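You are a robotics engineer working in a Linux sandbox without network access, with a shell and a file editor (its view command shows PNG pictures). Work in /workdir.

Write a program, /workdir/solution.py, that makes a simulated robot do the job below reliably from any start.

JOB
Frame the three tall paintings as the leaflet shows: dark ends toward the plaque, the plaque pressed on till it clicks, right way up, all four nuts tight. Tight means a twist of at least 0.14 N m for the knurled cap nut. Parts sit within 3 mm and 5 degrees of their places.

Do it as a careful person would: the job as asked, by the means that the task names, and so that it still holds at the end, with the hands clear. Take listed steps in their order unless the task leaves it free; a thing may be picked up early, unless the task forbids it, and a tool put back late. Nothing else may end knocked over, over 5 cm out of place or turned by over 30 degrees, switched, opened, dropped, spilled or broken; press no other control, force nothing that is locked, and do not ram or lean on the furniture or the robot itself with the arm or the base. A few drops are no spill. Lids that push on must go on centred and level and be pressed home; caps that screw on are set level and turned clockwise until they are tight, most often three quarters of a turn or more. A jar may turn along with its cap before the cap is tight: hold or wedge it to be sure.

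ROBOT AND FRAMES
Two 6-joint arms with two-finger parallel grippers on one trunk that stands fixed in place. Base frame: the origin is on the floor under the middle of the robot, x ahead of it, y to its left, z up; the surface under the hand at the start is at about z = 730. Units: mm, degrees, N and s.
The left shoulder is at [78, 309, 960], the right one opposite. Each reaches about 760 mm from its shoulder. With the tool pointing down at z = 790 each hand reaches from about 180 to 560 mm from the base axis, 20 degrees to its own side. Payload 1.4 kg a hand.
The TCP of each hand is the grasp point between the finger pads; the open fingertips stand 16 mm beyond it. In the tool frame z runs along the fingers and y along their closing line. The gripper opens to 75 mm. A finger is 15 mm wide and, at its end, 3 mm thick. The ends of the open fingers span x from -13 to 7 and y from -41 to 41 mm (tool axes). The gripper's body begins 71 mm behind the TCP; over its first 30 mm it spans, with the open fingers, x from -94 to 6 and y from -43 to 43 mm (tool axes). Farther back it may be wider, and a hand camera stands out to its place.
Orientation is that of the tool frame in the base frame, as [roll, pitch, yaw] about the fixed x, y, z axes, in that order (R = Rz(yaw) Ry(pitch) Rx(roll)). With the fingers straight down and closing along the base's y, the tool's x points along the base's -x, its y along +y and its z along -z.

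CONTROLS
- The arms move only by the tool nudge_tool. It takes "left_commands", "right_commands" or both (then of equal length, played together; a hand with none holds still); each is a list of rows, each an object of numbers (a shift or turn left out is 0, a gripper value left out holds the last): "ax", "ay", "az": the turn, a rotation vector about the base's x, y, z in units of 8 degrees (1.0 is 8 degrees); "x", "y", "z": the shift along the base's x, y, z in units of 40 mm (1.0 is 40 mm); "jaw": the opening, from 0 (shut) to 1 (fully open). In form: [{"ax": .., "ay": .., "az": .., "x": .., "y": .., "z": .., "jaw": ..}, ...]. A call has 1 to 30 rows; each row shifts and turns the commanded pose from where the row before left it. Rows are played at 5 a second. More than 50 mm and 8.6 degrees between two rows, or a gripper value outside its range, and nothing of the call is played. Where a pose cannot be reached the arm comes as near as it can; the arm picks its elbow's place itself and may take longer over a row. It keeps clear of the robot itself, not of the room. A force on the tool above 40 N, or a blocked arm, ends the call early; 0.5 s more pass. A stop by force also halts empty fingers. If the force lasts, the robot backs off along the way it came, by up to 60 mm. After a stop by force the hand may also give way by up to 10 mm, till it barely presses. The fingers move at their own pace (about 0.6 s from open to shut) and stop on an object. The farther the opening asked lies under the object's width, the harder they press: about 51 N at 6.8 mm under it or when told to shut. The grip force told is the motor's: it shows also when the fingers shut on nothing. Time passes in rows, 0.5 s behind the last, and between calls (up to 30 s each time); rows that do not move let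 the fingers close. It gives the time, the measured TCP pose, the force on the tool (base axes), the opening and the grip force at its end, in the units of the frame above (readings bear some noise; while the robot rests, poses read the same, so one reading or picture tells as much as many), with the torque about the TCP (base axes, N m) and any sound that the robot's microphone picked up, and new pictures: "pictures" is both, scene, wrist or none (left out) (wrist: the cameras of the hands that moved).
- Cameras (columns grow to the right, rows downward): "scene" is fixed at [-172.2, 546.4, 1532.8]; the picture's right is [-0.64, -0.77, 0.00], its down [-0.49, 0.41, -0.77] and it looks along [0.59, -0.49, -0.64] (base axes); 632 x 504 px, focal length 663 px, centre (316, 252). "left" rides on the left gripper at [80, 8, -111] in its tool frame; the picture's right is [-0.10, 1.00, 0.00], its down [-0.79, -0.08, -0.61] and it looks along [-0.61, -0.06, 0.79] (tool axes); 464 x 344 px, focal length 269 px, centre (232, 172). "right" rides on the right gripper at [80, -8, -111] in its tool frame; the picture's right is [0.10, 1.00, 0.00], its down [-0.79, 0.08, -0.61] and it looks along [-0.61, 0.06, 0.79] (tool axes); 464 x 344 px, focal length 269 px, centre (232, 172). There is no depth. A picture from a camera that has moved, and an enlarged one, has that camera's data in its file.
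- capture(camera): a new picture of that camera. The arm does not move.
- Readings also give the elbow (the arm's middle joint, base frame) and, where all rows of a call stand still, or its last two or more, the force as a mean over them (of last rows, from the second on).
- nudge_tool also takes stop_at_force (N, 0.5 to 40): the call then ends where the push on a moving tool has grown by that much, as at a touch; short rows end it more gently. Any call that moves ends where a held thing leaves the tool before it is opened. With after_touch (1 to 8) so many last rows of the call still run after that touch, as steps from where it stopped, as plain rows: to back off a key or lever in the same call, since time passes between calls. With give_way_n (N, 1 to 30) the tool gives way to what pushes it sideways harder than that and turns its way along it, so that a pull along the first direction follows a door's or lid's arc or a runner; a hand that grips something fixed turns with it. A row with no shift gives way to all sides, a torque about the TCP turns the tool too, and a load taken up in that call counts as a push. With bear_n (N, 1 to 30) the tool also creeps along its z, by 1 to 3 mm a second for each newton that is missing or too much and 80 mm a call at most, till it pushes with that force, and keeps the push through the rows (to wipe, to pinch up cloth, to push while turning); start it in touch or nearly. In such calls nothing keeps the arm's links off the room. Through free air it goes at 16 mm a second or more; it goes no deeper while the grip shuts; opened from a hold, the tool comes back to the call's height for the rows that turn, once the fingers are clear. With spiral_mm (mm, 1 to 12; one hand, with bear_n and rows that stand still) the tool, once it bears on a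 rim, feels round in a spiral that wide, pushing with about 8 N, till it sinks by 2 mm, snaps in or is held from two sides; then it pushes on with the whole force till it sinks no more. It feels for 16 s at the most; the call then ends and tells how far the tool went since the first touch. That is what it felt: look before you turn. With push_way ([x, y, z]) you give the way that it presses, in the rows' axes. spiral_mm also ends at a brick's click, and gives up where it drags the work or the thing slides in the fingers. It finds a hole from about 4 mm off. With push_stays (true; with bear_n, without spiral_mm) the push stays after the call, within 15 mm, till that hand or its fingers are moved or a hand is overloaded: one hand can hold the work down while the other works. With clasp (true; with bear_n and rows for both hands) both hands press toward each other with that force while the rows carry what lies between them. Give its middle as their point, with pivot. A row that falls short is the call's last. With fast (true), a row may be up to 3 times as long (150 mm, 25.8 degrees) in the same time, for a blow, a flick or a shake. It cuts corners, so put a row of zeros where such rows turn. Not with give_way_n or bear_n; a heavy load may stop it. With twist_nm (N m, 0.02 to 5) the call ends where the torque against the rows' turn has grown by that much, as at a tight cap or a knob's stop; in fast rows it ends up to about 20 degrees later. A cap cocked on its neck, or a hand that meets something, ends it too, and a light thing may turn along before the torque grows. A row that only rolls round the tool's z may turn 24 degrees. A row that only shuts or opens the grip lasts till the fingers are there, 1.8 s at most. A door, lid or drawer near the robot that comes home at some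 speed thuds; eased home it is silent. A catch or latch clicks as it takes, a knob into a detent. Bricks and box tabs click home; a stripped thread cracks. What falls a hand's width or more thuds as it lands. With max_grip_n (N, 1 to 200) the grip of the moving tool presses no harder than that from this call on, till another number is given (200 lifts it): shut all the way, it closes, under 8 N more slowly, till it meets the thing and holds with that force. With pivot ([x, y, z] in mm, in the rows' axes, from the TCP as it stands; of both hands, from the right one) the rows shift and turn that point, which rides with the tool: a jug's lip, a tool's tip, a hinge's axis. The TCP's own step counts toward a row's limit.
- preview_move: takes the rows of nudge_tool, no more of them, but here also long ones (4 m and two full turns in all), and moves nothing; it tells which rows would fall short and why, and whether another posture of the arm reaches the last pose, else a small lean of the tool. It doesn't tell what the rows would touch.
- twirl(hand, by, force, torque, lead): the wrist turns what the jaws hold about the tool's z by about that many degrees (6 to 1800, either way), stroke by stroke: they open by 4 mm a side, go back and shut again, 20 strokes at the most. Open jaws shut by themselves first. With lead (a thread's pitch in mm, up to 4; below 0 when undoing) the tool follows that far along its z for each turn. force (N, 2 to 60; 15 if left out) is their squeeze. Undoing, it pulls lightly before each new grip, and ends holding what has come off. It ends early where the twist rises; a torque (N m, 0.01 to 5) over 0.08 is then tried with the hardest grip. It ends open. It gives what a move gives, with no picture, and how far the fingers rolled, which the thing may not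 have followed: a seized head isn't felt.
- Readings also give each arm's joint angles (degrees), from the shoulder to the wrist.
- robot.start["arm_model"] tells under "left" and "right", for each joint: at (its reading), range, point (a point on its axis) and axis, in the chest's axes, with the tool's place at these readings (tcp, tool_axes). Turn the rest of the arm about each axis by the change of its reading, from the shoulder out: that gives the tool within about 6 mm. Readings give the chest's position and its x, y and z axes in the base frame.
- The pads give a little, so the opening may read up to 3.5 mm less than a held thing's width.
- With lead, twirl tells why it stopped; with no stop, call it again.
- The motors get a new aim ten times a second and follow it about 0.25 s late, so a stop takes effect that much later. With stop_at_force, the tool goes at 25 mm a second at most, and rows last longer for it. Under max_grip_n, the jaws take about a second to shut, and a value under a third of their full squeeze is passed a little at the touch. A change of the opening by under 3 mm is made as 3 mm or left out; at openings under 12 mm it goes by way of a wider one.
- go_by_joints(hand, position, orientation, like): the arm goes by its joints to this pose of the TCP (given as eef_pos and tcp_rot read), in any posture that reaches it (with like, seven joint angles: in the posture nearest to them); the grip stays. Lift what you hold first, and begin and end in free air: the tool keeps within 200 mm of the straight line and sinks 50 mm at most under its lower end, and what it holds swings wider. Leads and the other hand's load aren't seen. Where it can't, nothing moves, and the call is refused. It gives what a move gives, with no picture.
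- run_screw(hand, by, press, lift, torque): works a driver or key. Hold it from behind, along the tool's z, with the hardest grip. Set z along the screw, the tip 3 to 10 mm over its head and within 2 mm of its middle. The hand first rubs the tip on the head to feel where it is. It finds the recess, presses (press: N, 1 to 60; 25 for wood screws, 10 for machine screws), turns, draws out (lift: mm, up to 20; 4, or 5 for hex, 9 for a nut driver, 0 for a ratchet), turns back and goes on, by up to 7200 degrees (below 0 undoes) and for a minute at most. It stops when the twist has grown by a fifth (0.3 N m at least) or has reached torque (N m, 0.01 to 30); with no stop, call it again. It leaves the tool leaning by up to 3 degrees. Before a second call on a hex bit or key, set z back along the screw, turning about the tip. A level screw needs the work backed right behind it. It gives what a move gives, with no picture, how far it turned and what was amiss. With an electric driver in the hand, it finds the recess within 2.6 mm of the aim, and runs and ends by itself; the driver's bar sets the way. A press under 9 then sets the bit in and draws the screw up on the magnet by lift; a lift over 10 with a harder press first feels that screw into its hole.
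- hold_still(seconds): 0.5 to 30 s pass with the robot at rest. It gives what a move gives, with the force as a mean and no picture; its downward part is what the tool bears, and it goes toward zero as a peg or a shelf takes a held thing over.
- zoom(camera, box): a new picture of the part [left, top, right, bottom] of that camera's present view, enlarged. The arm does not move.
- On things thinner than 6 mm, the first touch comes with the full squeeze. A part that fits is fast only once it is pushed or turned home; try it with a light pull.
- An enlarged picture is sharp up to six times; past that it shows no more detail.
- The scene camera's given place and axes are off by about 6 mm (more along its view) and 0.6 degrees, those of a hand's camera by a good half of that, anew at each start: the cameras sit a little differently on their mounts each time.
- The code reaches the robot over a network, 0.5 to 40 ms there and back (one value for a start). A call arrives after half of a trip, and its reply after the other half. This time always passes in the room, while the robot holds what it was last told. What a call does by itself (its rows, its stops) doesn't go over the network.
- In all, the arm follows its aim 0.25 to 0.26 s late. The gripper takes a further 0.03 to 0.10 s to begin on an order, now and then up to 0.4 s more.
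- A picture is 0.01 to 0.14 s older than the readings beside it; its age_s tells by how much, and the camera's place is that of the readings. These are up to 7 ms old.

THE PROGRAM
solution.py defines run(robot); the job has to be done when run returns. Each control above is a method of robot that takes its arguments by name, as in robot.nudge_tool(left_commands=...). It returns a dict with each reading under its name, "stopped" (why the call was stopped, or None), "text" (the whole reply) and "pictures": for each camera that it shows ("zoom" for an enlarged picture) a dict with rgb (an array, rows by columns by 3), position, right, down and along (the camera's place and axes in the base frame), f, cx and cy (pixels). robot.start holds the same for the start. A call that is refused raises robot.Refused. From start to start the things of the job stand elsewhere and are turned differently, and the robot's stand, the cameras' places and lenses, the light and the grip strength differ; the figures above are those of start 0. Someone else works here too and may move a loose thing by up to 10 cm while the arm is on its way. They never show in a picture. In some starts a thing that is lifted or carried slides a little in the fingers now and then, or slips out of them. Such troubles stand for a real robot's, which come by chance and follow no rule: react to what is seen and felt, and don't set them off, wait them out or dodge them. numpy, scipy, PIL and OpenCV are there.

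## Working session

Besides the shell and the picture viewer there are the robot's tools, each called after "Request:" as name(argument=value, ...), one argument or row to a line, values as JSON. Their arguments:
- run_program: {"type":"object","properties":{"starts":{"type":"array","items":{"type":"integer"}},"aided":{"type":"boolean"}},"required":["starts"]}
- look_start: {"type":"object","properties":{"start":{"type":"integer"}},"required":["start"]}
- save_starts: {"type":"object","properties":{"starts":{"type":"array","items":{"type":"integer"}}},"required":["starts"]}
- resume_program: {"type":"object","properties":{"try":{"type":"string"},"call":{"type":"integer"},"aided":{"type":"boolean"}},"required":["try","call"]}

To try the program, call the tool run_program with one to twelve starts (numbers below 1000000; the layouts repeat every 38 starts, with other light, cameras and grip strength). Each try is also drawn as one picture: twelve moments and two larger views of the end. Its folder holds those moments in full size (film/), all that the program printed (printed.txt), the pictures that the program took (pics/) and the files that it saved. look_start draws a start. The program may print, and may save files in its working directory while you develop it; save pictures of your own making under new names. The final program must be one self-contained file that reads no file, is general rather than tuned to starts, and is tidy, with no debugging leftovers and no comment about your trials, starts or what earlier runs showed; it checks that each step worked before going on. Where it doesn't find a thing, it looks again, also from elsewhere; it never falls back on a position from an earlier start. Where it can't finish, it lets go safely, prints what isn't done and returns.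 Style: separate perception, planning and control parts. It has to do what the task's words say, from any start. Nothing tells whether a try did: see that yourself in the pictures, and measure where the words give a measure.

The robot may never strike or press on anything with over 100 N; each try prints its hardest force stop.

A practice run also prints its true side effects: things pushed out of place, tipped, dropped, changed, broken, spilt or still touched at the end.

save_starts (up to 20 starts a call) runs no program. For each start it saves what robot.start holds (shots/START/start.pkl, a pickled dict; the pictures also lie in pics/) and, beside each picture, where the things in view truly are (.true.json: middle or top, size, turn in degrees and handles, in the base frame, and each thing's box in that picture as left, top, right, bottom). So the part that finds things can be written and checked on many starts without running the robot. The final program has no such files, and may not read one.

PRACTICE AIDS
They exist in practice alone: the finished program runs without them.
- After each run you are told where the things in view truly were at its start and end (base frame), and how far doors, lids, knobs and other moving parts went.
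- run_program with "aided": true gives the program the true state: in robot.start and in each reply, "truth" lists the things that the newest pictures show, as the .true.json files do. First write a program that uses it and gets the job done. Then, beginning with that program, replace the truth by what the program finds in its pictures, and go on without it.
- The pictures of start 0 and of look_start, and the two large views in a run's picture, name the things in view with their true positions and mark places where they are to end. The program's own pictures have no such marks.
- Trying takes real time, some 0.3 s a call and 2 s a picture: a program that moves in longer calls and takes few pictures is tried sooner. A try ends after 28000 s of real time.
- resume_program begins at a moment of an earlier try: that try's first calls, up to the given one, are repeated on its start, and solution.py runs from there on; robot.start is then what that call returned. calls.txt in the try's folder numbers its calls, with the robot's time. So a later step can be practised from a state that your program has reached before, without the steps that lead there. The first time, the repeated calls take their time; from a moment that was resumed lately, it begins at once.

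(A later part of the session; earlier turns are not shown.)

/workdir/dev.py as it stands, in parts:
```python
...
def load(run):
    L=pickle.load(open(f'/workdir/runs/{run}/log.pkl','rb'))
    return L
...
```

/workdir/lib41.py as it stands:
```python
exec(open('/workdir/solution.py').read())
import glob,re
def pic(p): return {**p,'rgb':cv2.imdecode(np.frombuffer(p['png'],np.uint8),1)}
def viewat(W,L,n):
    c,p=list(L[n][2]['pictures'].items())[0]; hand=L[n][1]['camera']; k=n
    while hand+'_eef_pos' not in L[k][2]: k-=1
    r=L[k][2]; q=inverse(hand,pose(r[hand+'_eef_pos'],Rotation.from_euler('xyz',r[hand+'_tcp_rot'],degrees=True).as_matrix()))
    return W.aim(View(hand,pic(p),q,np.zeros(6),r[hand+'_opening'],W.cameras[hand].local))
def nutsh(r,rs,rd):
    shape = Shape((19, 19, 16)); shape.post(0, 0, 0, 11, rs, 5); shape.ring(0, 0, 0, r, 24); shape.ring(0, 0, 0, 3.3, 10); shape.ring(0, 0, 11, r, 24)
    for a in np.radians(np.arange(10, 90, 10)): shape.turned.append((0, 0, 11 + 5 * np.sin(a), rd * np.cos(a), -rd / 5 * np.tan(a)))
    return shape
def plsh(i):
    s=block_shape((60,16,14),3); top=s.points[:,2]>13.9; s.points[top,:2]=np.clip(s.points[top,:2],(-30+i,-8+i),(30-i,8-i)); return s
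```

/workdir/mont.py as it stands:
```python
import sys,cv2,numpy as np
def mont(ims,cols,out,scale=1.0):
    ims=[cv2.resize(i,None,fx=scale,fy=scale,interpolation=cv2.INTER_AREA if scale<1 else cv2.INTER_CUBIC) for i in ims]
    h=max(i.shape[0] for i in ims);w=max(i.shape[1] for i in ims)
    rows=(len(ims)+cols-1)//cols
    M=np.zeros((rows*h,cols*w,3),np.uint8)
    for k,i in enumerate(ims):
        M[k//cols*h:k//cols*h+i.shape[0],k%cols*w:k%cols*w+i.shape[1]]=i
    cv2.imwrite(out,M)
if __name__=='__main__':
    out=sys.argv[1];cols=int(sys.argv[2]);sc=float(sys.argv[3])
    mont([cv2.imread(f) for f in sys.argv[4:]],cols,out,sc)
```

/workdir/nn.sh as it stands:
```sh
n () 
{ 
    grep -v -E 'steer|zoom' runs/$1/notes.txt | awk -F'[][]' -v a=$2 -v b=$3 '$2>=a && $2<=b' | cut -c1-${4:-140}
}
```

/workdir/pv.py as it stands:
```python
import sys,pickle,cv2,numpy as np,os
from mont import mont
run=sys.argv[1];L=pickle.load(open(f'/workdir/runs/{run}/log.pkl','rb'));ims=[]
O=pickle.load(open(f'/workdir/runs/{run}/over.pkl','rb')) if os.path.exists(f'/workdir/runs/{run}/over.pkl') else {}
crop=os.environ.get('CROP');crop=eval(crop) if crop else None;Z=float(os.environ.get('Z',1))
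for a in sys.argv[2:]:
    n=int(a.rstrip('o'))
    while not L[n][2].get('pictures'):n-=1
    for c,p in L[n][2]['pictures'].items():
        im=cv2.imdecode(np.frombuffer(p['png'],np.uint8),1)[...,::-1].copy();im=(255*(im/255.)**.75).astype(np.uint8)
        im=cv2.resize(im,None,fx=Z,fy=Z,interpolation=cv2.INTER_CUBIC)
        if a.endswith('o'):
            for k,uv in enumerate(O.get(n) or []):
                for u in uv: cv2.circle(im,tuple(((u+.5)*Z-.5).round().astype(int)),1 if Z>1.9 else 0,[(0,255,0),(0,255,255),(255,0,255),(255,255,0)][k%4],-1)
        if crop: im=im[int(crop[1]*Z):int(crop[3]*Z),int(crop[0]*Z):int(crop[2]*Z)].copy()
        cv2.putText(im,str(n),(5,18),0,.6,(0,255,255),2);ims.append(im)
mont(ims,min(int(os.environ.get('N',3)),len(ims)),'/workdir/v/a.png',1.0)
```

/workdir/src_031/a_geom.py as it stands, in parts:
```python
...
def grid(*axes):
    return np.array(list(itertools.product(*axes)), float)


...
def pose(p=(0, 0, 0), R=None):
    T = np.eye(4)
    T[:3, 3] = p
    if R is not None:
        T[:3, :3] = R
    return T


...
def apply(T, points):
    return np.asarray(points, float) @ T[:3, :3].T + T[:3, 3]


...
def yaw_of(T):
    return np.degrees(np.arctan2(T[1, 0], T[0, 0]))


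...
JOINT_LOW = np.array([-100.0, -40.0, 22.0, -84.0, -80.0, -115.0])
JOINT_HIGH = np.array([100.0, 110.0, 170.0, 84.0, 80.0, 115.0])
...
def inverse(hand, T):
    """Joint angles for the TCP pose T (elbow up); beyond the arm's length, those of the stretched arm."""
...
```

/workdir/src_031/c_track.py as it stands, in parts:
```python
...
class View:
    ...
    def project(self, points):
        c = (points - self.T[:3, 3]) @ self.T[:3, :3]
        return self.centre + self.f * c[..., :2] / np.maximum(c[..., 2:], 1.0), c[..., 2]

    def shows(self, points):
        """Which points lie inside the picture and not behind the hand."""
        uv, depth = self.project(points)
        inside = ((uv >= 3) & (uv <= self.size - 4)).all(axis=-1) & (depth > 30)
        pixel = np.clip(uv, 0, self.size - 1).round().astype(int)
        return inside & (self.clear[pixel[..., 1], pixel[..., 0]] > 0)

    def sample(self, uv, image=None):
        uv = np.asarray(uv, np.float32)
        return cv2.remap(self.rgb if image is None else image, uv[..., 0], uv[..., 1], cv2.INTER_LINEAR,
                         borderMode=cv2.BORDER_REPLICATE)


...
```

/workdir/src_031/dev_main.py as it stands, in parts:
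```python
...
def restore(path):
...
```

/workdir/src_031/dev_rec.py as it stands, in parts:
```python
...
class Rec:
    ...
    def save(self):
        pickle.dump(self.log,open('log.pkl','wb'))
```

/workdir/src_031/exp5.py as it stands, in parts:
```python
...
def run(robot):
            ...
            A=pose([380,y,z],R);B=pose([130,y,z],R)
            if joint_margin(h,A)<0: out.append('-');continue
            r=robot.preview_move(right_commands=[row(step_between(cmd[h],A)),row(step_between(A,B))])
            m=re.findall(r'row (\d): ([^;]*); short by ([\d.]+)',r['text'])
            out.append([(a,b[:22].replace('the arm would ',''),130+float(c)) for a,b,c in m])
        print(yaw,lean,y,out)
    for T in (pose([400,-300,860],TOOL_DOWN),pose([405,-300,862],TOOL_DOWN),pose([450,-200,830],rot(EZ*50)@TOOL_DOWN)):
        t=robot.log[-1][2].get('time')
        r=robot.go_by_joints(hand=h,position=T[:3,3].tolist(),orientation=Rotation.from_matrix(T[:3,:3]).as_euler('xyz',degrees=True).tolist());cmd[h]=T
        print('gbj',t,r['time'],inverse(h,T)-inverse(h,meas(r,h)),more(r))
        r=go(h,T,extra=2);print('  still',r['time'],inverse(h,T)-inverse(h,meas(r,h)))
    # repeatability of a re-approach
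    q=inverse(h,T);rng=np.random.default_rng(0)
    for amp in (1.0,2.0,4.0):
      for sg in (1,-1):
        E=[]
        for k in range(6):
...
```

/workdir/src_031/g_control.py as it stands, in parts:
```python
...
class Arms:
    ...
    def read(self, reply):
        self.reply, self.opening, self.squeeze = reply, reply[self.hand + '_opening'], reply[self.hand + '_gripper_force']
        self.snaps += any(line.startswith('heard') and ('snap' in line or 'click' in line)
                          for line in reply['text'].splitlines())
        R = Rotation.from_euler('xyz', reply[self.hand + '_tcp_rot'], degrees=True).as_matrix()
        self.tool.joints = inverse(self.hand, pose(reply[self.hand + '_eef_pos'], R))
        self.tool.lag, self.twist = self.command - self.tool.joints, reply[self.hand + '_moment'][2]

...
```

View /workdir/runs/031_start56/film.png

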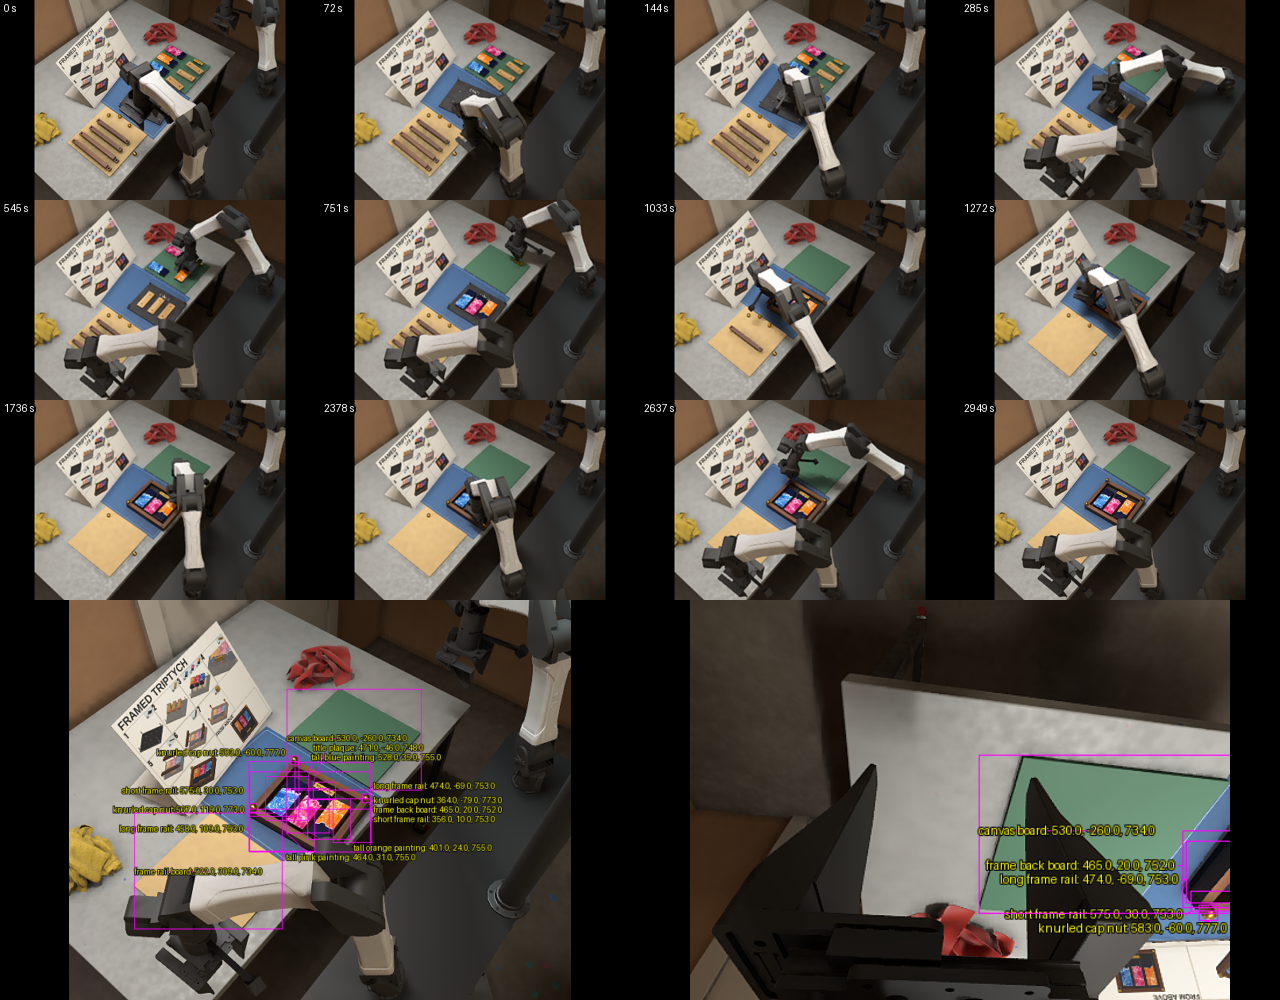

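```bash
cd /workdir; source nn.sh; ls runs/031_start56/film; n 031_start56 1944 2225 170 | grep -v -E 'ground|stops so far: .*\]$' | head -70; python3 - <<'E'
from PIL import Image
import glob
fs=sorted(glob.glob('runs/031_start56/film/*'))
ims=[Image.open(f) for f in fs]
print([i.size for i in ims])
a=ims[-1].crop((200,120,440,320)).resize((960,800),Image.BICUBIC); a.save('v/a.png')
E
```

```text
00_0s.png
01_72s.png
02_144s.png
03_285s.png
04_545s.png
05_751s.png
06_1033s.png
07_1272s.png
08_1736s.png
09_2378s.png
10_2637s.png
11_2949s.png
[1944] CHECKPOINT tight t 2511.2 cpu 106.08
[1954] examine nut [605.97 201.43 746.7 ] 1.0 2 0.7 0.71 1.47 [607.46 201.75 737.89]
[1954] ===== nut left False 4.42 33.0 -24 [410.  152.  729.9] 0.0
[1959] follow 0.5 [-0.1   0.09 -0.02 -0.    0.02  0.  ]
[1962] follow 0.51 [-0.13  0.16 -0.02 -0.01  0.04  0.  ]
[1965] follow 0.45 [-0.13  0.13 -0.02 -0.01  0.07  0.  ]
[1972] follow 0.42 [-0.09  0.09 -0.02 -0.    0.09  0.  ]
[1979] lifted 0.65  [-0.64  1.88  0.04  0.  ]
[1987] set down [-3.06  2.22  0.13  0.53  0.94  0.11]
[2004] examine nut [406.71 153.94 738.43] 1.29 2 0.65 0.66 1.72 [407.48 153.85 729.77]
[2004] ===== nut right True 1.83 33.0 -24 [564.89 -85.06 765.09] 0.08
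[2014] follow 0.67 [-0.15  0.13  0.04 -0.04  0.02  0.  ]
[2017] follow 0.64 [-0.2   0.3   0.07 -0.06 -0.01  0.  ]
[2021] follow 0.65 [-0.18  0.47  0.13 -0.08 -0.02  0.  ]
[2025] follow 0.51 [-0.16  0.43  0.15 -0.11  0.01  0.  ]
[2032] lifted 0.73  [-0.57 -0.68  0.3  -0.02]
[2038] over 0.61 [-3.88  0.83 19.39 -1.11  1.16  0.28] [-0.47 -0.62  0.83 -0.06]
[2044] align 0.6 [-2.62  2.65 12.57 -1.18  0.68  2.6 ] [-0.43 -0.62  1.15 -0.08]
[2050] align 0.61 [-3.28  3.98 12.62 -1.03  0.91  3.24] [-0.39 -0.62  1.43 -0.09]
[2056] align 0.62 [-2.07  3.42 11.71 -1.28  0.88  2.01] [-0.37 -0.62  1.63 -0.11]
[2062] align 0.6 [-2.4   3.47 13.11 -1.21  1.12  0.86] [-0.34 -0.62  1.82 -0.13]
[2065] landed 0.61 [-3.54  3.02  9.48 -1.78  1.79  0.88] [-0.22 -0.66  2.39 -0.14]
[2065] gauged -0.28 [-3.31  3.34  9.21 -1.77  1.79  0.88]
[2071] align 0.62 [ 1.69  0.31 12.86 -1.39  0.89  1.76] [-0.56 -0.21  2.48 -0.15]
[2077] align 0.61 [ 0.59  1.   12.89 -1.05  1.51  0.28] [-0.57 -0.19  2.59 -0.16]
[2083] align 0.61 [ 1.19  0.58 13.05 -1.38  1.17  1.05] [-0.59 -0.18  2.65 -0.17]
[2086] landed 0.57 [-0.06 -0.03  8.97 -1.71  1.62  1.06] [-0.58 -0.18  2.84 -0.18]
[2089] shaken 0.57 [-0.06 -0.97  6.26 -2.25  1.99  0.9 ] [-0.49 -0.23  3.32 -0.19]
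[2095] strokes right 130 -24
[2101]    jumped board 0.37 0.68 [ 9.16  2.01  1.79 -0.05  0.1  -0.09]
[2109] stroke 5.74 [0.13] 17.3 -0.43 [0. 0.]
[2115] !! hold_still stopped (right hand): the force on the tool passed its limit at 40 N (the readings are from after the stop); the commanded pose is now the measured o
[2117] SETBACK the nut isn't seen on its stud
[2129]    jumped nut 0.18 0.67 [ 3.99  9.22 -2.57 -0.65  0.15  0.03]
[2134] examine nut [578.19 -74.03 778.32] 1.8 2 0.67 0.66 3.31 [579.36 -72.35 769.45]
[2134] strokes right 100 -24
[2144] stroke 5.25 [0.08] 18.0 3.12 [0. 0.]
[2159] grip -19.0
[2161] SETBACK the fingers missed the nut
[2168]    jumped board 0.33 0.73 [-5.83 -1.17  0.19 -0.15 -0.03 -0.34]
[2168] strokes right 100 -24
[2173]    jumped board 0.34 0.66 [ 5.05 -0.41  0.5  -0.07  0.11  0.15]
[2181] stroke 4.97 [0.13] 17.6 3.22 [0. 0.]
[2197] stroke 4.75 [0.07] 16.6 3.16 [-1.07 -0.34]
[2213] stroke 4.4 [0.15] 17.3 3.31 [-3.5  -1.28]
[2219] !! hold_still stopped (right hand): the force on the tool passed its limit at 40 N (the readings are from after the stop); the commanded pose is now the measured o
[2221] SETBACK the nut isn't seen on its stud
[2222] !! nudge_tool stopped in row 1 (right hand): the force on the tool passed its limit at 40 N (the readings are from after the stop); the commanded pose is now the m
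[2224] SETBACK the arm was stopped (stopped in row 1 (right hand): the force on the tool passed its limit at 40 N (the readings are from after the stop); the commanded po
[(640, 400), (640, 400), (640, 400), (640, 400), (640, 400), (640, 400), (640, 400), (640, 400), (640, 400), (640, 400), (640, 400), (640, 400)]
```

View /workdir/v/a.png

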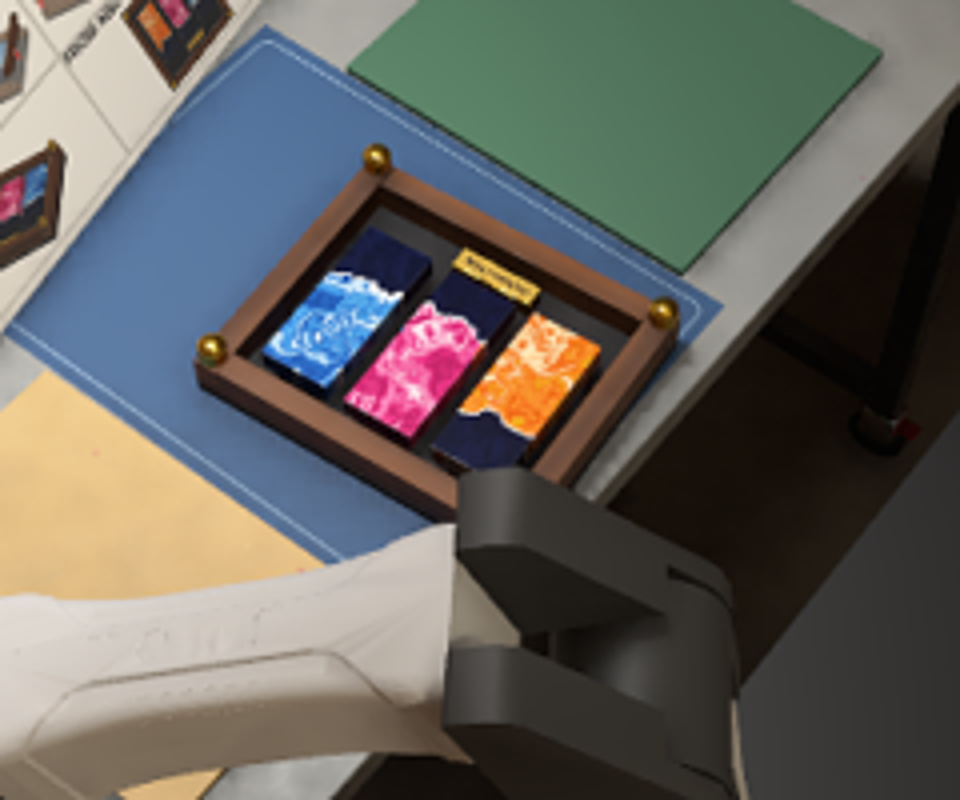

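```bash
cd /workdir; cat > an70.py <<'E'
exec(open('/workdir/lib41.py').read())
note=lambda *a:None
run='031_start56'
L=pickle.load(open(f'runs/{run}/log.pkl','rb'))
for ck in (97,121,379):
    job=restore(f'runs/{run}/ck_{ck}.pkl');W=job.world
    for t in W.things:
        if 'painting' in t.kind: print(ck,t.kind,t.middle,yaw_of(t.T))
job=restore(f'runs/{run}/ck_97.pkl');W=job.world
t=[t for t in W.things if t.kind=='orange painting'][0]
patch = grid(range(34, 58, 4), range(-20, 21, 5), [16])
for n in range(1,98):
    if L[n][0]=='capture':
        v=viewat(W,L,n); ends=[apply(t.T,patch*(s,1,1)) for s in(-1,1)]
        sh=[v.shows(e).mean() for e in ends]
        if min(sh)>0.3:
            print(n,sh,[np.log(v.sample(v.project(e[v.shows(e)])[0][None]).max(2)+8).mean() for e in ends])
E
python3 an70.py; N=2 Z=1.5 python3 pv.py 031_start56 383o 420o
```

```text
97 pink painting [ 586.78 -357.46  745.59] -1.1949885427823719
97 blue painting [ 591.54 -191.24  746.  ] -1.8808820054091184
97 orange painting [ 588.72 -273.96  745.98] 178.05768099044087
121 pink painting [ 586.71 -357.51  745.59] -1.2041966690817856
121 blue painting [ 591.5 -191.3  746. ] -1.8891998637806569
121 orange painting [ 588.7  -273.98  745.98] 178.05319059422013
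379 pink painting [ 587.06 -356.12  745.39] -1.4887091892951447
379 blue painting [ 591.18 -191.44  745.8 ] -2.043111375357221
379 orange painting [ 588.78 -273.88  746.  ] 178.04652624702217
```

View /workdir/v/a.png

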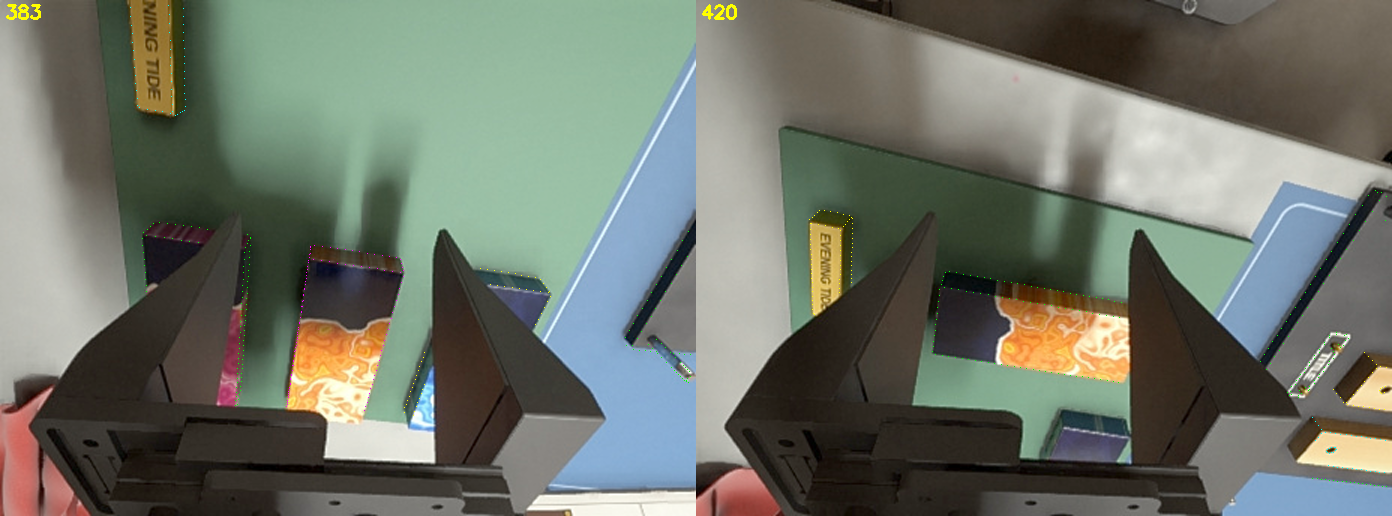

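```bash
cd /workdir; cat > an71.py <<'E'
import sys
exec(open('/workdir/lib41.py').read())
note=lambda *a:None
run=sys.argv[1]
L=pickle.load(open(f'runs/{run}/log.pkl','rb'))
h=sys.argv[4]
for n in range(int(sys.argv[2]),int(sys.argv[3])):
    name,kw,r=L[n]
    if h+'_eef_pos' in r and name not in('capture','zoom'):
        q=inverse(h,pose(r[h+'_eef_pos'],Rotation.from_euler('xyz',r[h+'_tcp_rot'],degrees=True).as_matrix()))
        print(n,name[:5],len(kw.get(h+'_commands',[])),np.round(r[h+'_eef_pos']),q.round(0),np.round(r[h+'_force']),r[h+'_opening'],'STOP' if r['stopped'] else '')
print(JOINT_LOW,JOINT_HIGH)
E
python3 an71.py 031_start56 2090 2120 right;python3 an71.py 031_start56 2205 2250 right
```

```text
2090 nudge 15 [576. -46. 812.] [ 28.  67.  39.  56. -21. -74.] [-12.  -8.   1.] 17.6 
2091 nudge 1 [570. -51. 802.] [ 28.  68.  39.  58. -21. -74.] [14.  8.  1.] 17.6 
2092 nudge 2 [573. -50. 801.] [ 28.  68.  39.  57. -21. -74.] [ 7.  5. -0.] 32.8 
2093 nudge 5 [572. -50. 807.] [ 28.  68.  39.  58. -21. -74.] [8. 4. 1.] 32.8 
2094 nudge 5 [569. -51. 810.] [ 28.  67.  40.  58. -21. -74.] [-4. -2. -0.] 32.8 
2095 nudge 5 [574. -49. 823.] [ 28.  68.  35.  61. -21. -74.] [-4. -2.  0.] 32.8 
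2096 nudge 30 [572. -68. 831.] [21. 67. 35. 63. 24. 67.] [-0.  0.  1.] 38.5 
2097 nudge 1 [568. -69. 824.] [21. 68. 35. 64. 24. 68.] [7. 5. 1.] 38.5 
2098 go_by 0 [570. -69. 824.] [21. 68. 35. 64. 24. 68.] [8. 3. 1.] 38.5 
2099 hold_ 0 [569. -69. 824.] [21. 68. 35. 63. 24. 68.] [8. 3. 1.] 38.5 
2102 nudge 8 [582. -70. 794.] [21. 72. 35. 59. 24. 68.] [-1. -0. -0.] 38.5 
2103 nudge 5 [580. -70. 795.] [21. 71. 35. 59. 25. 68.] [-6. -2. -1.] 38.5 
2104 nudge 5 [581. -67. 796.] [21. 72. 33. 60. 25. 68.] [10.  3.  0.] 38.5 
2105 nudge 5 [584. -67. 810.] [21. 71. 33. 61. 25. 68.] [-10.  -3.   0.] 38.5 
2106 nudge 6 [579. -68. 794.] [21. 72. 35. 59. 25. 68.] [14.  4.  1.] 38.9 
2107 nudge 1 [578. -68. 794.] [21. 71. 36. 59. 25. 68.] [-7. -2. -1.] 38.5 
2108 nudge 2 [584. -67. 797.] [21. 72. 33. 59. 25. 69.] [12.  4.  2.] 17.6 
2109 nudge 19 [594. -36. 818.] [ 28.  69.  36.  52. -20. -62.] [-10.  -7.   3.] 17.3 
2110 nudge 1 [583. -42. 801.] [ 28.  69.  38.  53. -20. -63.] [-15.  -8.  -4.] 17.3 
2111 nudge 2 [588. -38. 811.] [ 28.  69.  36.  53. -20. -62.] [-6. -4. -1.] 39.2 
2112 nudge 5 [587. -38. 821.] [ 28.  68.  37.  53. -19. -62.] [-1.  0.  0.] 39.2 
2113 nudge 18 [600. -63. 819.] [21. 74. 26. 61. 23. 66.] [-10.  -2.   1.] 39.2 
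2114 go_by 0 [587. -67. 814.] [21. 74. 25. 65. 24. 68.] [-12.  -4.   1.] 39.2 
2115 hold_ 0 [575. -71. 801.] [21. 73. 31. 64. 24. 69.] [-32. -11.  -5.] 39.2 STOP
2118 nudge 5 [565. -74. 802.] [21. 69. 37. 62. 24. 69.] [10.  3.  2.] 39.2 
2119 nudge 6 [567. -76. 814.] [21. 65. 42. 59. 23. 68.] [-2. -1.  0.] 39.2 
[-100.  -40.   22.  -84.  -80. -115.] [100. 110. 170.  84.  80. 115.]
2206 nudge 7 [590. -54. 798.] [22. 71. 36. 51. 20. 49.] [-10.  -5.  -1.] 38.9 
2207 nudge 6 [591. -56. 796.] [22. 71. 37. 50. 22. 49.] [6. 3. 1.] 38.9 
2208 nudge 5 [594. -54. 803.] [22. 71. 36. 51. 22. 50.] [8. 4. 1.] 38.9 
2209 nudge 6 [594. -52. 809.] [22. 70. 36. 51. 21. 50.] [-15.  -6.  -0.] 38.9 
2210 nudge 6 [591. -53. 796.] [22. 70. 39. 49. 21. 49.] [-6. -3. -0.] 38.9 
2211 nudge 1 [592. -53. 797.] [22. 70. 38. 49. 21. 49.] [-10.  -3.  -1.] 38.9 
2212 nudge 2 [589. -52. 796.] [22. 70. 38. 50. 21. 49.] [12.  4.  2.] 17.3 
2213 nudge 15 [597. -31. 816.] [ 28.  71.  32.  51. -16. -49.] [-10.  -6.   2.] 17.3 
2214 nudge 1 [602. -30. 827.] [ 28.  70.  32.  51. -17. -50.] [-15.  -9.  -1.] 16.9 
2215 nudge 2 [594. -34. 810.] [ 28.  71.  32.  52. -17. -49.] [-13.  -7.  -3.] 38.9 
2216 nudge 5 [595. -33. 821.] [ 28.  71.  32.  53. -17. -49.] [-3. -2. -0.] 38.9 
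2217 nudge 14 [606. -48. 818.] [22. 74. 27. 55. 20. 47.] [-12.  -4.  -1.] 38.9 
2218 go_by 0 [614. -44. 841.] [22. 72. 26. 54. 21. 49.] [-24.  -9.   3.] 38.9 
2219 hold_ 0 [603. -47. 825.] [22. 71. 31. 53. 22. 50.] [-18.  -6.  -4.] 39.2 STOP
2222 nudge 14 [585. -54. 790.] [22. 73. 33. 54. 22. 49.] [14.  5. -1.] 74.9 STOP
2223 go_by 0 [588. -52. 795.] [22. 73. 32. 54. 22. 49.] [ 7.  3. -0.] 38.9 
2224 hold_ 0 [588. -52. 795.] [22. 73. 32. 54. 22. 49.] [10.  3.  2.] 38.9 
2225 nudge 5 [592. -51. 810.] [22. 72. 31. 55. 22. 49.] [5. 2. 1.] 38.9 
2226 nudge 5 [588. -52. 815.] [22. 71. 32. 56. 23. 49.] [-20.  -8.  -1.] 38.9 
2227 nudge 4 [581. -56. 808.] [22. 71. 32. 57. 22. 50.] [-6. -3. -1.] 38.9 STOP
2228 go_by 0 [579. -58. 796.] [22. 73. 32. 57. 22. 50.] [15.  5. -1.] 38.9 
2229 hold_ 0 [582. -56. 798.] [22. 72. 33. 56. 22. 50.] [15.  6. -2.] 38.9 
2230 nudge 5 [583. -56. 804.] [22. 72. 32. 56. 22. 50.] [-1. -1. -0.] 38.9 
2231 nudge 5 [583. -57. 816.] [22. 70. 33. 57. 22. 50.] [-4. -2. -0.] 38.9 
2232 nudge 4 [568. -63. 798.] [22. 73. 31. 61. 22. 49.] [ 2. -0. -2.] 39.2 STOP
2233 go_by 0 [570. -62. 797.] [22. 72. 32. 59. 22. 50.] [-5. -2. -1.] 38.9 
2234 hold_ 0 [568. -63. 797.] [22. 73. 32. 60. 22. 50.] [-10.  -4.  -1.] 38.9 
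2235 nudge 5 [570. -62. 810.] [22. 71. 31. 61. 22. 49.] [-10.  -4.   1.] 38.9 
2236 nudge 5 [564. -65. 806.] [22. 72. 32. 62. 22. 50.] [-4. -1. -0.] 38.9 
2237 nudge 5 [540. -78. 776.] [21. 74. 32. 66. 22. 50.] [-1.  0. -5.] 38.9 STOP
2238 go_by 0 [534. -81. 765.] [21. 76. 32. 67. 22. 50.] [10.  3. -2.] 38.9 
2239 hold_ 0 [533. -82. 764.] [21. 76. 33. 67. 22. 50.] [ 1.  0. -2.] 38.9 
2240 nudge 5 [531. -83. 766.] [21. 76. 32. 68. 22. 50.] [ 9.  3. -0.] 38.9 
2241 nudge 5 [529. -84. 771.] [21. 75. 32. 69. 22. 50.] [12.  4. -1.] 38.9 
2242 nudge 9 [534. -82. 786.] [21. 73. 33. 68. 22. 50.] [-2. -2. -1.] 38.9 STOP
2243 go_by 0 [534. -82. 779.] [21. 74. 32. 68. 22. 50.] [13.  5. -1.] 38.9 
2244 hold_ 0 [536. -82. 780.] [21. 74. 32. 68. 22. 50.] [10.  4. -1.] 38.9 
2245 nudge 5 [537. -81. 791.] [21. 73. 32. 69. 22. 50.] [5. 2. 2.] 38.9 
2246 nudge 5 [537. -81. 793.] [21. 73. 32. 69. 22. 50.] [-10.  -4.  -1.] 38.9 
2247 nudge 7 [536. -82. 779.] [21. 74. 32. 68. 22. 50.] [ 1.  1. -3.] 38.9 STOP
2248 go_by 0 [532. -83. 774.] [21. 75. 32. 68. 22. 50.] [11.  3. -1.] 38.9 
2249 hold_ 0 [532. -83. 770.] [21. 75. 33. 68. 22. 50.] [12.  5. -1.] 38.9 
[-100.  -40.   22.  -84.  -80. -115.] [100. 110. 170.  84.  80. 115.]
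```

```bash
cd /workdir; cat > an72.py <<'E'
import sys
exec(open('/workdir/lib41.py').read())
note=lambda *a:None
D=[];F=[]
for f in sorted(glob.glob('runs/03[01]_start*/log.pkl')):
    L=pickle.load(open(f,'rb'))
    def Q(r,h): return inverse(h,pose(r[h+'_eef_pos'],Rotation.from_euler('xyz',r[h+'_tcp_rot'],degrees=True).as_matrix()))
    for n in sorted(L)[1:-1]:
        name,kw,r=L[n]
        if name=='go_by_joints' and L[n+1][0]=='hold_still':
            h=kw['hand'];r2=L[n+1][2]
            D.append((*Q(r2,h),np.linalg.norm(np.subtract(r[h+'_eef_pos'],r2[h+'_eef_pos'])),np.linalg.norm(r2[h+'_force'])))
D=np.array(D);pickle.dump(D,open('v/D.pkl','wb'))
for lo,hi in zip((20,30,33,36,39,42,45,50,55,60,70,90),(30,33,36,39,42,45,50,55,60,70,90,170)):
    m=(D[:,2]>=lo)&(D[:,2]<hi)
    if m.any(): print(lo,hi,m.sum(),'move',np.percentile(D[m,6],[50,90,100]).round(1),'force',np.percentile(D[m,7],[50,90,100]).round(0))
E
python3 an72.py
```

```text
20 30 15 move [0.4 2.  3.7] force [ 6. 14. 16.]
30 33 35 move [ 0.5  3.7 19.5] force [12. 16. 34.]
33 36 40 move [0.1 0.4 1.6] force [14. 17. 18.]
36 39 45 move [0.1 0.6 3.4] force [13. 17. 18.]
39 42 69 move [0.1 0.5 1.9] force [15. 17. 17.]
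42 45 55 move [ 0.1  0.5 14. ] force [13. 16. 22.]
45 50 190 move [ 0.1  0.6 26.2] force [13. 16. 20.]
50 55 138 move [0.1 0.7 3.2] force [13. 15. 17.]
55 60 155 move [0.1 0.5 1.8] force [12. 14. 16.]
60 70 328 move [0.1 0.3 1. ] force [11. 13. 14.]
70 90 790 move [0.1 0.4 2.9] force [ 9. 11. 14.]
90 170 1985 move [ 0.1  0.4 10.1] force [ 6.  8. 10.]
```

```bash
cd /workdir; cat > an73.py <<'E'
import sys
exec(open('/workdir/lib41.py').read())
note=lambda *a:None
for f in sorted(glob.glob('runs/03[01]_start*/log.pkl')):
    L=pickle.load(open(f,'rb'))
    def Q(r,h): return inverse(h,pose(r[h+'_eef_pos'],Rotation.from_euler('xyz',r[h+'_tcp_rot'],degrees=True).as_matrix()))
    for n in sorted(L)[1:-1]:
        name,kw,r=L[n]
        if name=='go_by_joints' and L[n+1][0]=='hold_still':
            h=kw['hand'];r2=L[n+1][2]
            d=np.linalg.norm(np.subtract(r[h+'_eef_pos'],r2[h+'_eef_pos']))
            if d>2.5: print(f[5:16],n,h,Q(r,h).round(0),(Q(r2,h)-Q(r,h)).round(1),round(d,1),np.round(r2[h+'_force']))
E
python3 an73.py; grep -c 'jumped board' runs/031_start*/notes.txt; python3 an71.py 031_start56 520 548 right
```

```text
030_start0/ 1 left [ 33.  14. 100.  67.   1. -32.] [ 0.2  0.   0.2 -1.3 -0.2 -1.1] 5.2 [5. 2. 1.]
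030_start0/ 3 right [-33.  12. 101.  66.  -0.  30.] [-0.2  0.3 -0.   0.1 -0.   2.6] 3.2 [-1.  1.  1.]
030_start14 1 left [ 33.  14. 101.  66.   0. -30.] [ 0.2  0.   0.1  0.  -0.1 -2.8] 3.0 [5. 3. 1.]
030_start14 3 right [-33.  14. 101.  66.  -0.  30.] [-0.2 -0.1  0.1  0.   0.   2.7] 2.8 [ 7. -4.  2.]
030_start17 1 left [ 34.  13. 101.  68.   0. -34.] [-0.1  0.  -0.  -1.8 -0.   0.7] 7.7 [-0.  1.  2.]
030_start17 3 right [-33.  13. 101.  68.  -0.  32.] [-0.1  0.1  0.  -2.  -0.1  1.2] 8.9 [ 2. -0.  2.]
030_start19 3 right [-33.  12. 101.  67.  -0.  30.] [-0.2 -0.   0.1 -0.7 -0.   2.7] 4.5 [ 1. -0.  4.]
030_start2/ 1 left [ 33.  14. 101.  67.   0. -30.] [ 0.1 -0.2  0.1 -0.7  0.  -2.6] 4.1 [6. 4. 1.]
030_start2/ 3 right [-33.  14. 101.  66.  -0.  30.] [-0.2 -0.1  0.1 -0.2  0.   2.7] 2.7 [ 6. -4.  2.]
030_start2/ 2128 left [-46.  71.  28.  75.   4.  61.] [-0.1  0.3  0.1  0.2  0.1  0. ] 3.7 [ 4. -4.  1.]
030_start32 1 left [ 33.  12. 101.  67.   1. -30.] [ 0.2 -0.1  0.1 -1.  -0.  -2.8] 5.5 [ 1. -0.  3.]
030_start32 3 right [-33.  14. 100.  68.  -0.  32.] [-0.2 -0.1  0.3 -1.3  0.   1.3] 5.1 [ 6. -3.  3.]
030_start5/ 1 left [ 34.  14. 100.  68.   0. -34.] [ 0.  -0.2  0.4 -1.4  0.   0.3] 4.4 [5. 5. 2.]
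030_start5/ 3 right [-33.  14. 100.  66.  -0.  30.] [-0.2 -0.1  0.  -0.1 -0.1  2.8] 3.5 [ 5. -2.  1.]
030_start5/ 1645 left [-30.  65.  49.  47.  20.  38.] [-0.1  0.5 -0.2 -0.4 -1.   0.3] 5.5 [-12.   8.   1.]
030_start5/ 1657 left [-30.  67.  45.  50.  18.  38.] [-0.   0.3  0.1 -1.2  0.   0.2] 4.6 [-11.   7.   1.]
030_start5/ 1701 left [-29.  66.  44.  48.  20.  37.] [-0.2  1.4 -0.5  0.3 -1.4  0.5] 14.0 [-12.   9.   0.]
030_start5/ 1717 left [-29.  69.  43.  52.  20.  37.] [ 0.   0.3  0.3  0.7 -0.1 -0.1] 6.4 [-18.  12.   0.]
030_start5/ 1747 left [-29.  67.  46.  48.  19.  37.] [ 0.  -0.1 -0.6 -0.4 -0.   0. ] 6.3 [-12.   7.   1.]
030_start5/ 1762 left [-29.  63.  48.  51.  19.  36.] [ 0.   2.4  1.3 -4.5 -0.2  1.1] 26.2 [-14.   9.   2.]
030_start5/ 1792 left [-29.  65.  47.  50.  18.  36.] [-0.   1.8 -0.  -2.8 -0.1  0.7] 16.0 [-12.   7.   0.]
030_start5/ 1870 left [-28.  67.  45.  50.  19.  36.] [-0.5  1.  -0.9 -2.  -0.8  1. ] 13.8 [-11.   7.   1.]
030_start5/ 1890 left [-29.  65.  48.  48.  18.  36.] [-0.   1.4 -0.3 -2.4  0.   0.6] 11.9 [-12.   7.   1.]
030_start5/ 1909 left [-29.  66.  48.  46.  17.  37.] [-0.  -0.1 -0.3 -0.1 -0.   0. ] 3.4 [-11.   8.   1.]
030_start5/ 1934 left [-37.  47.  77.  60.  -2.  -0.] [-0.  -0.  -0.4 -0.1 -0.   0. ] 2.9 [-1.  2. -4.]
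030_start9/ 3 right [-33.  14. 101.  66.  -0.  30.] [-0.2  0.   0.  -0.4  0.   2.6] 3.7 [ 6. -4.  1.]
031_start38 3 right [-33.  12. 103.  66.  -0.  30.] [-0.2  0.  -0.2  0.  -0.1  2.8] 3.5 [-7.  4. -2.]
031_start39 1 left [ 33.  12. 100.  67.  -0. -30.] [ 0.2  0.1  0.  -0.7  0.  -2.9] 5.0 [1. 0. 4.]
031_start39 3 right [-33.  14. 101.  66.  -0.  30.] [-0.2  0.1  0.1 -0.1 -0.   2.7] 3.1 [ 7. -4.  1.]
031_start42 1 left [ 34.  13. 100.  68.   0. -35.] [-0.2  0.   0.1 -2.  -0.   1.2] 7.7 [3. 3. 3.]
031_start42 3 right [-33.  14. 100.  68.  -0.  32.] [-0.  -0.1  0.4 -1.5  0.   0.7] 5.0 [ 6. -4.  0.]
031_start45 1 left [ 33.  13. 101.  68.   0. -32.] [ 0.1  0.1  0.1 -1.9 -0.  -0.4] 8.2 [1. 0. 3.]
031_start45 3 right [-33.  14. 101.  66.  -0.  30.] [-0.1  0.  -0.  -0.  -0.   2.7] 2.9 [ 6. -3.  2.]
031_start47 1 left [ 33.  14. 101.  66.   1. -30.] [ 0.2 -0.1  0.1 -0.3 -0.1 -2.6] 3.2 [5. 3. 2.]
031_start47 3 right [-33.  14. 100.  66.  -0.  30.] [-0.3  0.   0.2 -0.   0.   2.9] 3.6 [ 7. -4.  2.]
031_start48 1 left [ 33.  12. 100.  67.   1. -30.] [ 0.3  0.  -0.  -0.1 -0.2 -3.3] 3.7 [ 1. -2.  2.]
031_start48 3 right [-33.  14. 100.  66.  -0.  30.] [-0.2 -0.1  0.2 -0.3 -0.   2.6] 3.0 [ 6. -4.  1.]
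031_start52 1 left [ 33.  15. 100.  66.   0. -30.] [ 0.2 -0.1  0.2 -0.2 -0.  -2.7] 3.2 [6. 4. 2.]
031_start52 3 right [-34.  14. 100.  68.  -1.  33.] [ 0.  -0.1  0.5 -1.5 -0.   0. ] 4.4 [ 4. -4.  1.]
031_start56 1 left [ 33.  12. 100.  67.   0. -30.] [ 0.2  0.   0.1 -1.  -0.  -3. ] 5.6 [1. 0. 3.]
031_start56 3 right [-33.  14. 100.  68.  -1.  32.] [ 0.   0.   0.3 -1.5  0.   0.5] 5.4 [ 6. -4.  1.]
031_start56 2114 right [21. 74. 25. 65. 24. 68.] [ 0.  -1.7  5.9 -1.5  0.   0.5] 18.1 [-32. -11.  -5.]
031_start56 2166 right [37. 37. 90. 45.  2.  2.] [ 0.  -0.   0.4 -0.  -0.  -0. ] 2.9 [ 8.  4. -2.]
031_start56 2186 right [22. 70. 37. 53. 20. 49.] [-0.   0.2 -0.8  0.2  0.1  0. ] 3.4 [-12.  -4.  -2.]
031_start56 2202 right [22. 70. 33. 53. 21. 49.] [-0.   1.1 -0.4  2.1 -0.   0.1] 14.3 [-14.  -3.  -0.]
031_start56 2218 right [22. 72. 26. 54. 21. 49.] [-0.2 -0.8  4.4 -0.9  1.1  0.1] 19.5 [-18.  -6.  -4.]
031_start56 2228 right [22. 73. 32. 57. 22. 50.] [-0.  -0.4  0.7 -1.1 -0.1 -0. ] 3.7 [15.  6. -2.]
031_start56 2233 right [22. 72. 32. 59. 22. 50.] [-0.   0.2 -0.5  1.   0.  -0. ] 2.5 [-10.  -4.  -1.]
031_start56 2248 right [21. 75. 32. 68. 22. 50.] [ 0.1  0.   0.8 -0.8 -0.1 -0.1] 3.7 [12.  5. -1.]
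031_start56 2253 right [21. 72. 32. 68. 22. 50.] [ 0.  -0.2 -0.1  0.9 -0.1 -0. ] 3.6 [-14.  -5.   0.]
031_start56 2263 right [21. 75. 31. 69. 22. 50.] [-0.  -0.3  0.3 -0.6 -0.  -0.1] 2.6 [ 6.  2. -0.]
031_start65 1 left [ 33.  13. 100.  68.   1. -31.] [ 0.2  0.   0.1 -1.9 -0.  -1.3] 8.2 [3. 1. 3.]
031_start65 3 right [-33.  12. 101.  67.  -0.  30.] [-0.2  0.   0.  -0.7 -0.1  2.9] 4.9 [ 0. -1.  3.]
031_start65 1991 left [-30.  61.  54.  68.   7. 107.] [-0.1 -0.6  1.  -0.1  0.1  0.3] 3.2 [11. -7. -2.]
031_start67 1 left [ 33.  14. 100.  66.   0. -30.] [ 0.1 -0.1  0.2 -0.4  0.  -2.9] 3.0 [6. 4. 2.]
031_start67 3 right [-33.  13. 101.  67.  -0.  30.] [-0.2 -0.   0.2 -0.7 -0.1  2.7] 4.4 [ 4. -2.  2.]
031_start72 1 left [ 33.  14. 100.  67.   0. -32.] [-0.  -0.2  0.3 -1.3  0.  -0.3] 4.1 [4. 1. 1.]
031_start72 3 right [-33.  14. 100.  66.  -0.  30.] [-0.2 -0.   0.1 -0.1 -0.   2.7] 3.2 [ 6. -4.  1.]
031_start73 1 left [ 34.  13. 101.  67.   1. -34.] [-0.1  0.1 -0.  -1.2  0.1  0.2] 5.2 [-2. -1.  1.]
031_start73 3 right [-33.  13. 101.  69.  -1.  32.] [-0.1  0.1  0.1 -2.4 -0.   0.5] 10.1 [2. 0. 2.]
031_start73 456 left [30. 60. 49. 75.  1. -2.] [-0.   0.7 -1.3  0.3  0.1  0.2] 3.2 [-13.  -5.  -0.]
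runs/031_start38/notes.txt:0
runs/031_start39/notes.txt:0
runs/031_start42/notes.txt:0
runs/031_start45/notes.txt:0
runs/031_start47/notes.txt:0
runs/031_start48/notes.txt:1
runs/031_start52/notes.txt:0
runs/031_start56/notes.txt:7
runs/031_start65/notes.txt:0
runs/031_start67/notes.txt:0
runs/031_start72/notes.txt:0
runs/031_start73/notes.txt:0
520 go_by 0 [459. -37. 816.] [39. 59. 55. 64. -3. 52.] [-6. -4.  1.] 74.9 
521 hold_ 0 [459. -37. 816.] [39. 59. 55. 64. -3. 52.] [-6. -4.  1.] 74.9 
523 nudge 18 [ 536. -198.  808.] [12. 69. 36. 72.  1.  2.] [-18.  -3.  -1.] 74.9 
524 go_by 0 [ 539. -197.  807.] [12. 69. 35. 72.  1.  1.] [-19.  -3.  -1.] 74.9 
525 hold_ 0 [ 540. -198.  808.] [12. 69. 35. 72.  1.  1.] [-13.  -2.  -2.] 74.9 
527 nudge 16 [ 600. -290.  828.] [ 5. 69. 31. 71.  3. 68.] [5. 1. 1.] 74.9 
528 go_by 0 [ 600. -290.  828.] [ 5. 69. 32. 71.  3. 68.] [5. 0. 1.] 74.9 
529 hold_ 0 [ 600. -290.  828.] [ 5. 69. 32. 71.  3. 68.] [6. 1. 1.] 74.9 
531 nudge 19 [ 601. -173.  823.] [ 13.  54.  64.  33.  -4. -13.] [14.  3. -1.] 64.1 
532 go_by 0 [ 601. -172.  822.] [ 13.  54.  64.  33.  -4. -14.] [12.  3. -1.] 64.1 
533 hold_ 0 [ 601. -172.  822.] [ 13.  54.  64.  33.  -4. -14.] [12.  2. -2.] 64.1 
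535 nudge 14 [357. -62. 821.] [38. 35. 96. 43.  2.  2.] [ 8.  5. -2.] 74.9 
536 go_by 0 [357. -63. 821.] [38. 35. 96. 43.  2.  2.] [ 7.  4. -3.] 74.9 
537 hold_ 0 [357. -63. 821.] [38. 34. 96. 43.  2.  2.] [ 7.  4. -2.] 74.9 
539 nudge 11 [ 503. -211.  818.] [11. 50. 69. 54.  2.  2.] [-13.  -2.   1.] 74.9 
540 go_by 0 [ 503. -211.  819.] [11. 51. 68. 55.  2.  2.] [-11.  -2.   0.] 74.9 
541 hold_ 0 [ 503. -211.  819.] [11. 51. 68. 55.  2.  2.] [-11.  -1.  -1.] 74.9 
543 nudge 16 [ 580. -294.  821.] [ 4. 64. 43. 67.  3. 68.] [-17.   0.  -1.] 74.9 
544 go_by 0 [ 580. -294.  822.] [ 4. 65. 41. 68.  3. 69.] [-17.  -0.  -2.] 74.9 
545 hold_ 0 [ 581. -294.  822.] [ 4. 65. 41. 68.  3. 69.] [-17.  -1.  -1.] 74.9 
547 nudge 19 [ 590. -173.  822.] [ 14.  51.  70.  31.  -4. -13.] [12.  2. -1.] 64.1 
[-100.  -40.   22.  -84.  -80. -115.] [100. 110. 170.  84.  80. 115.]
```

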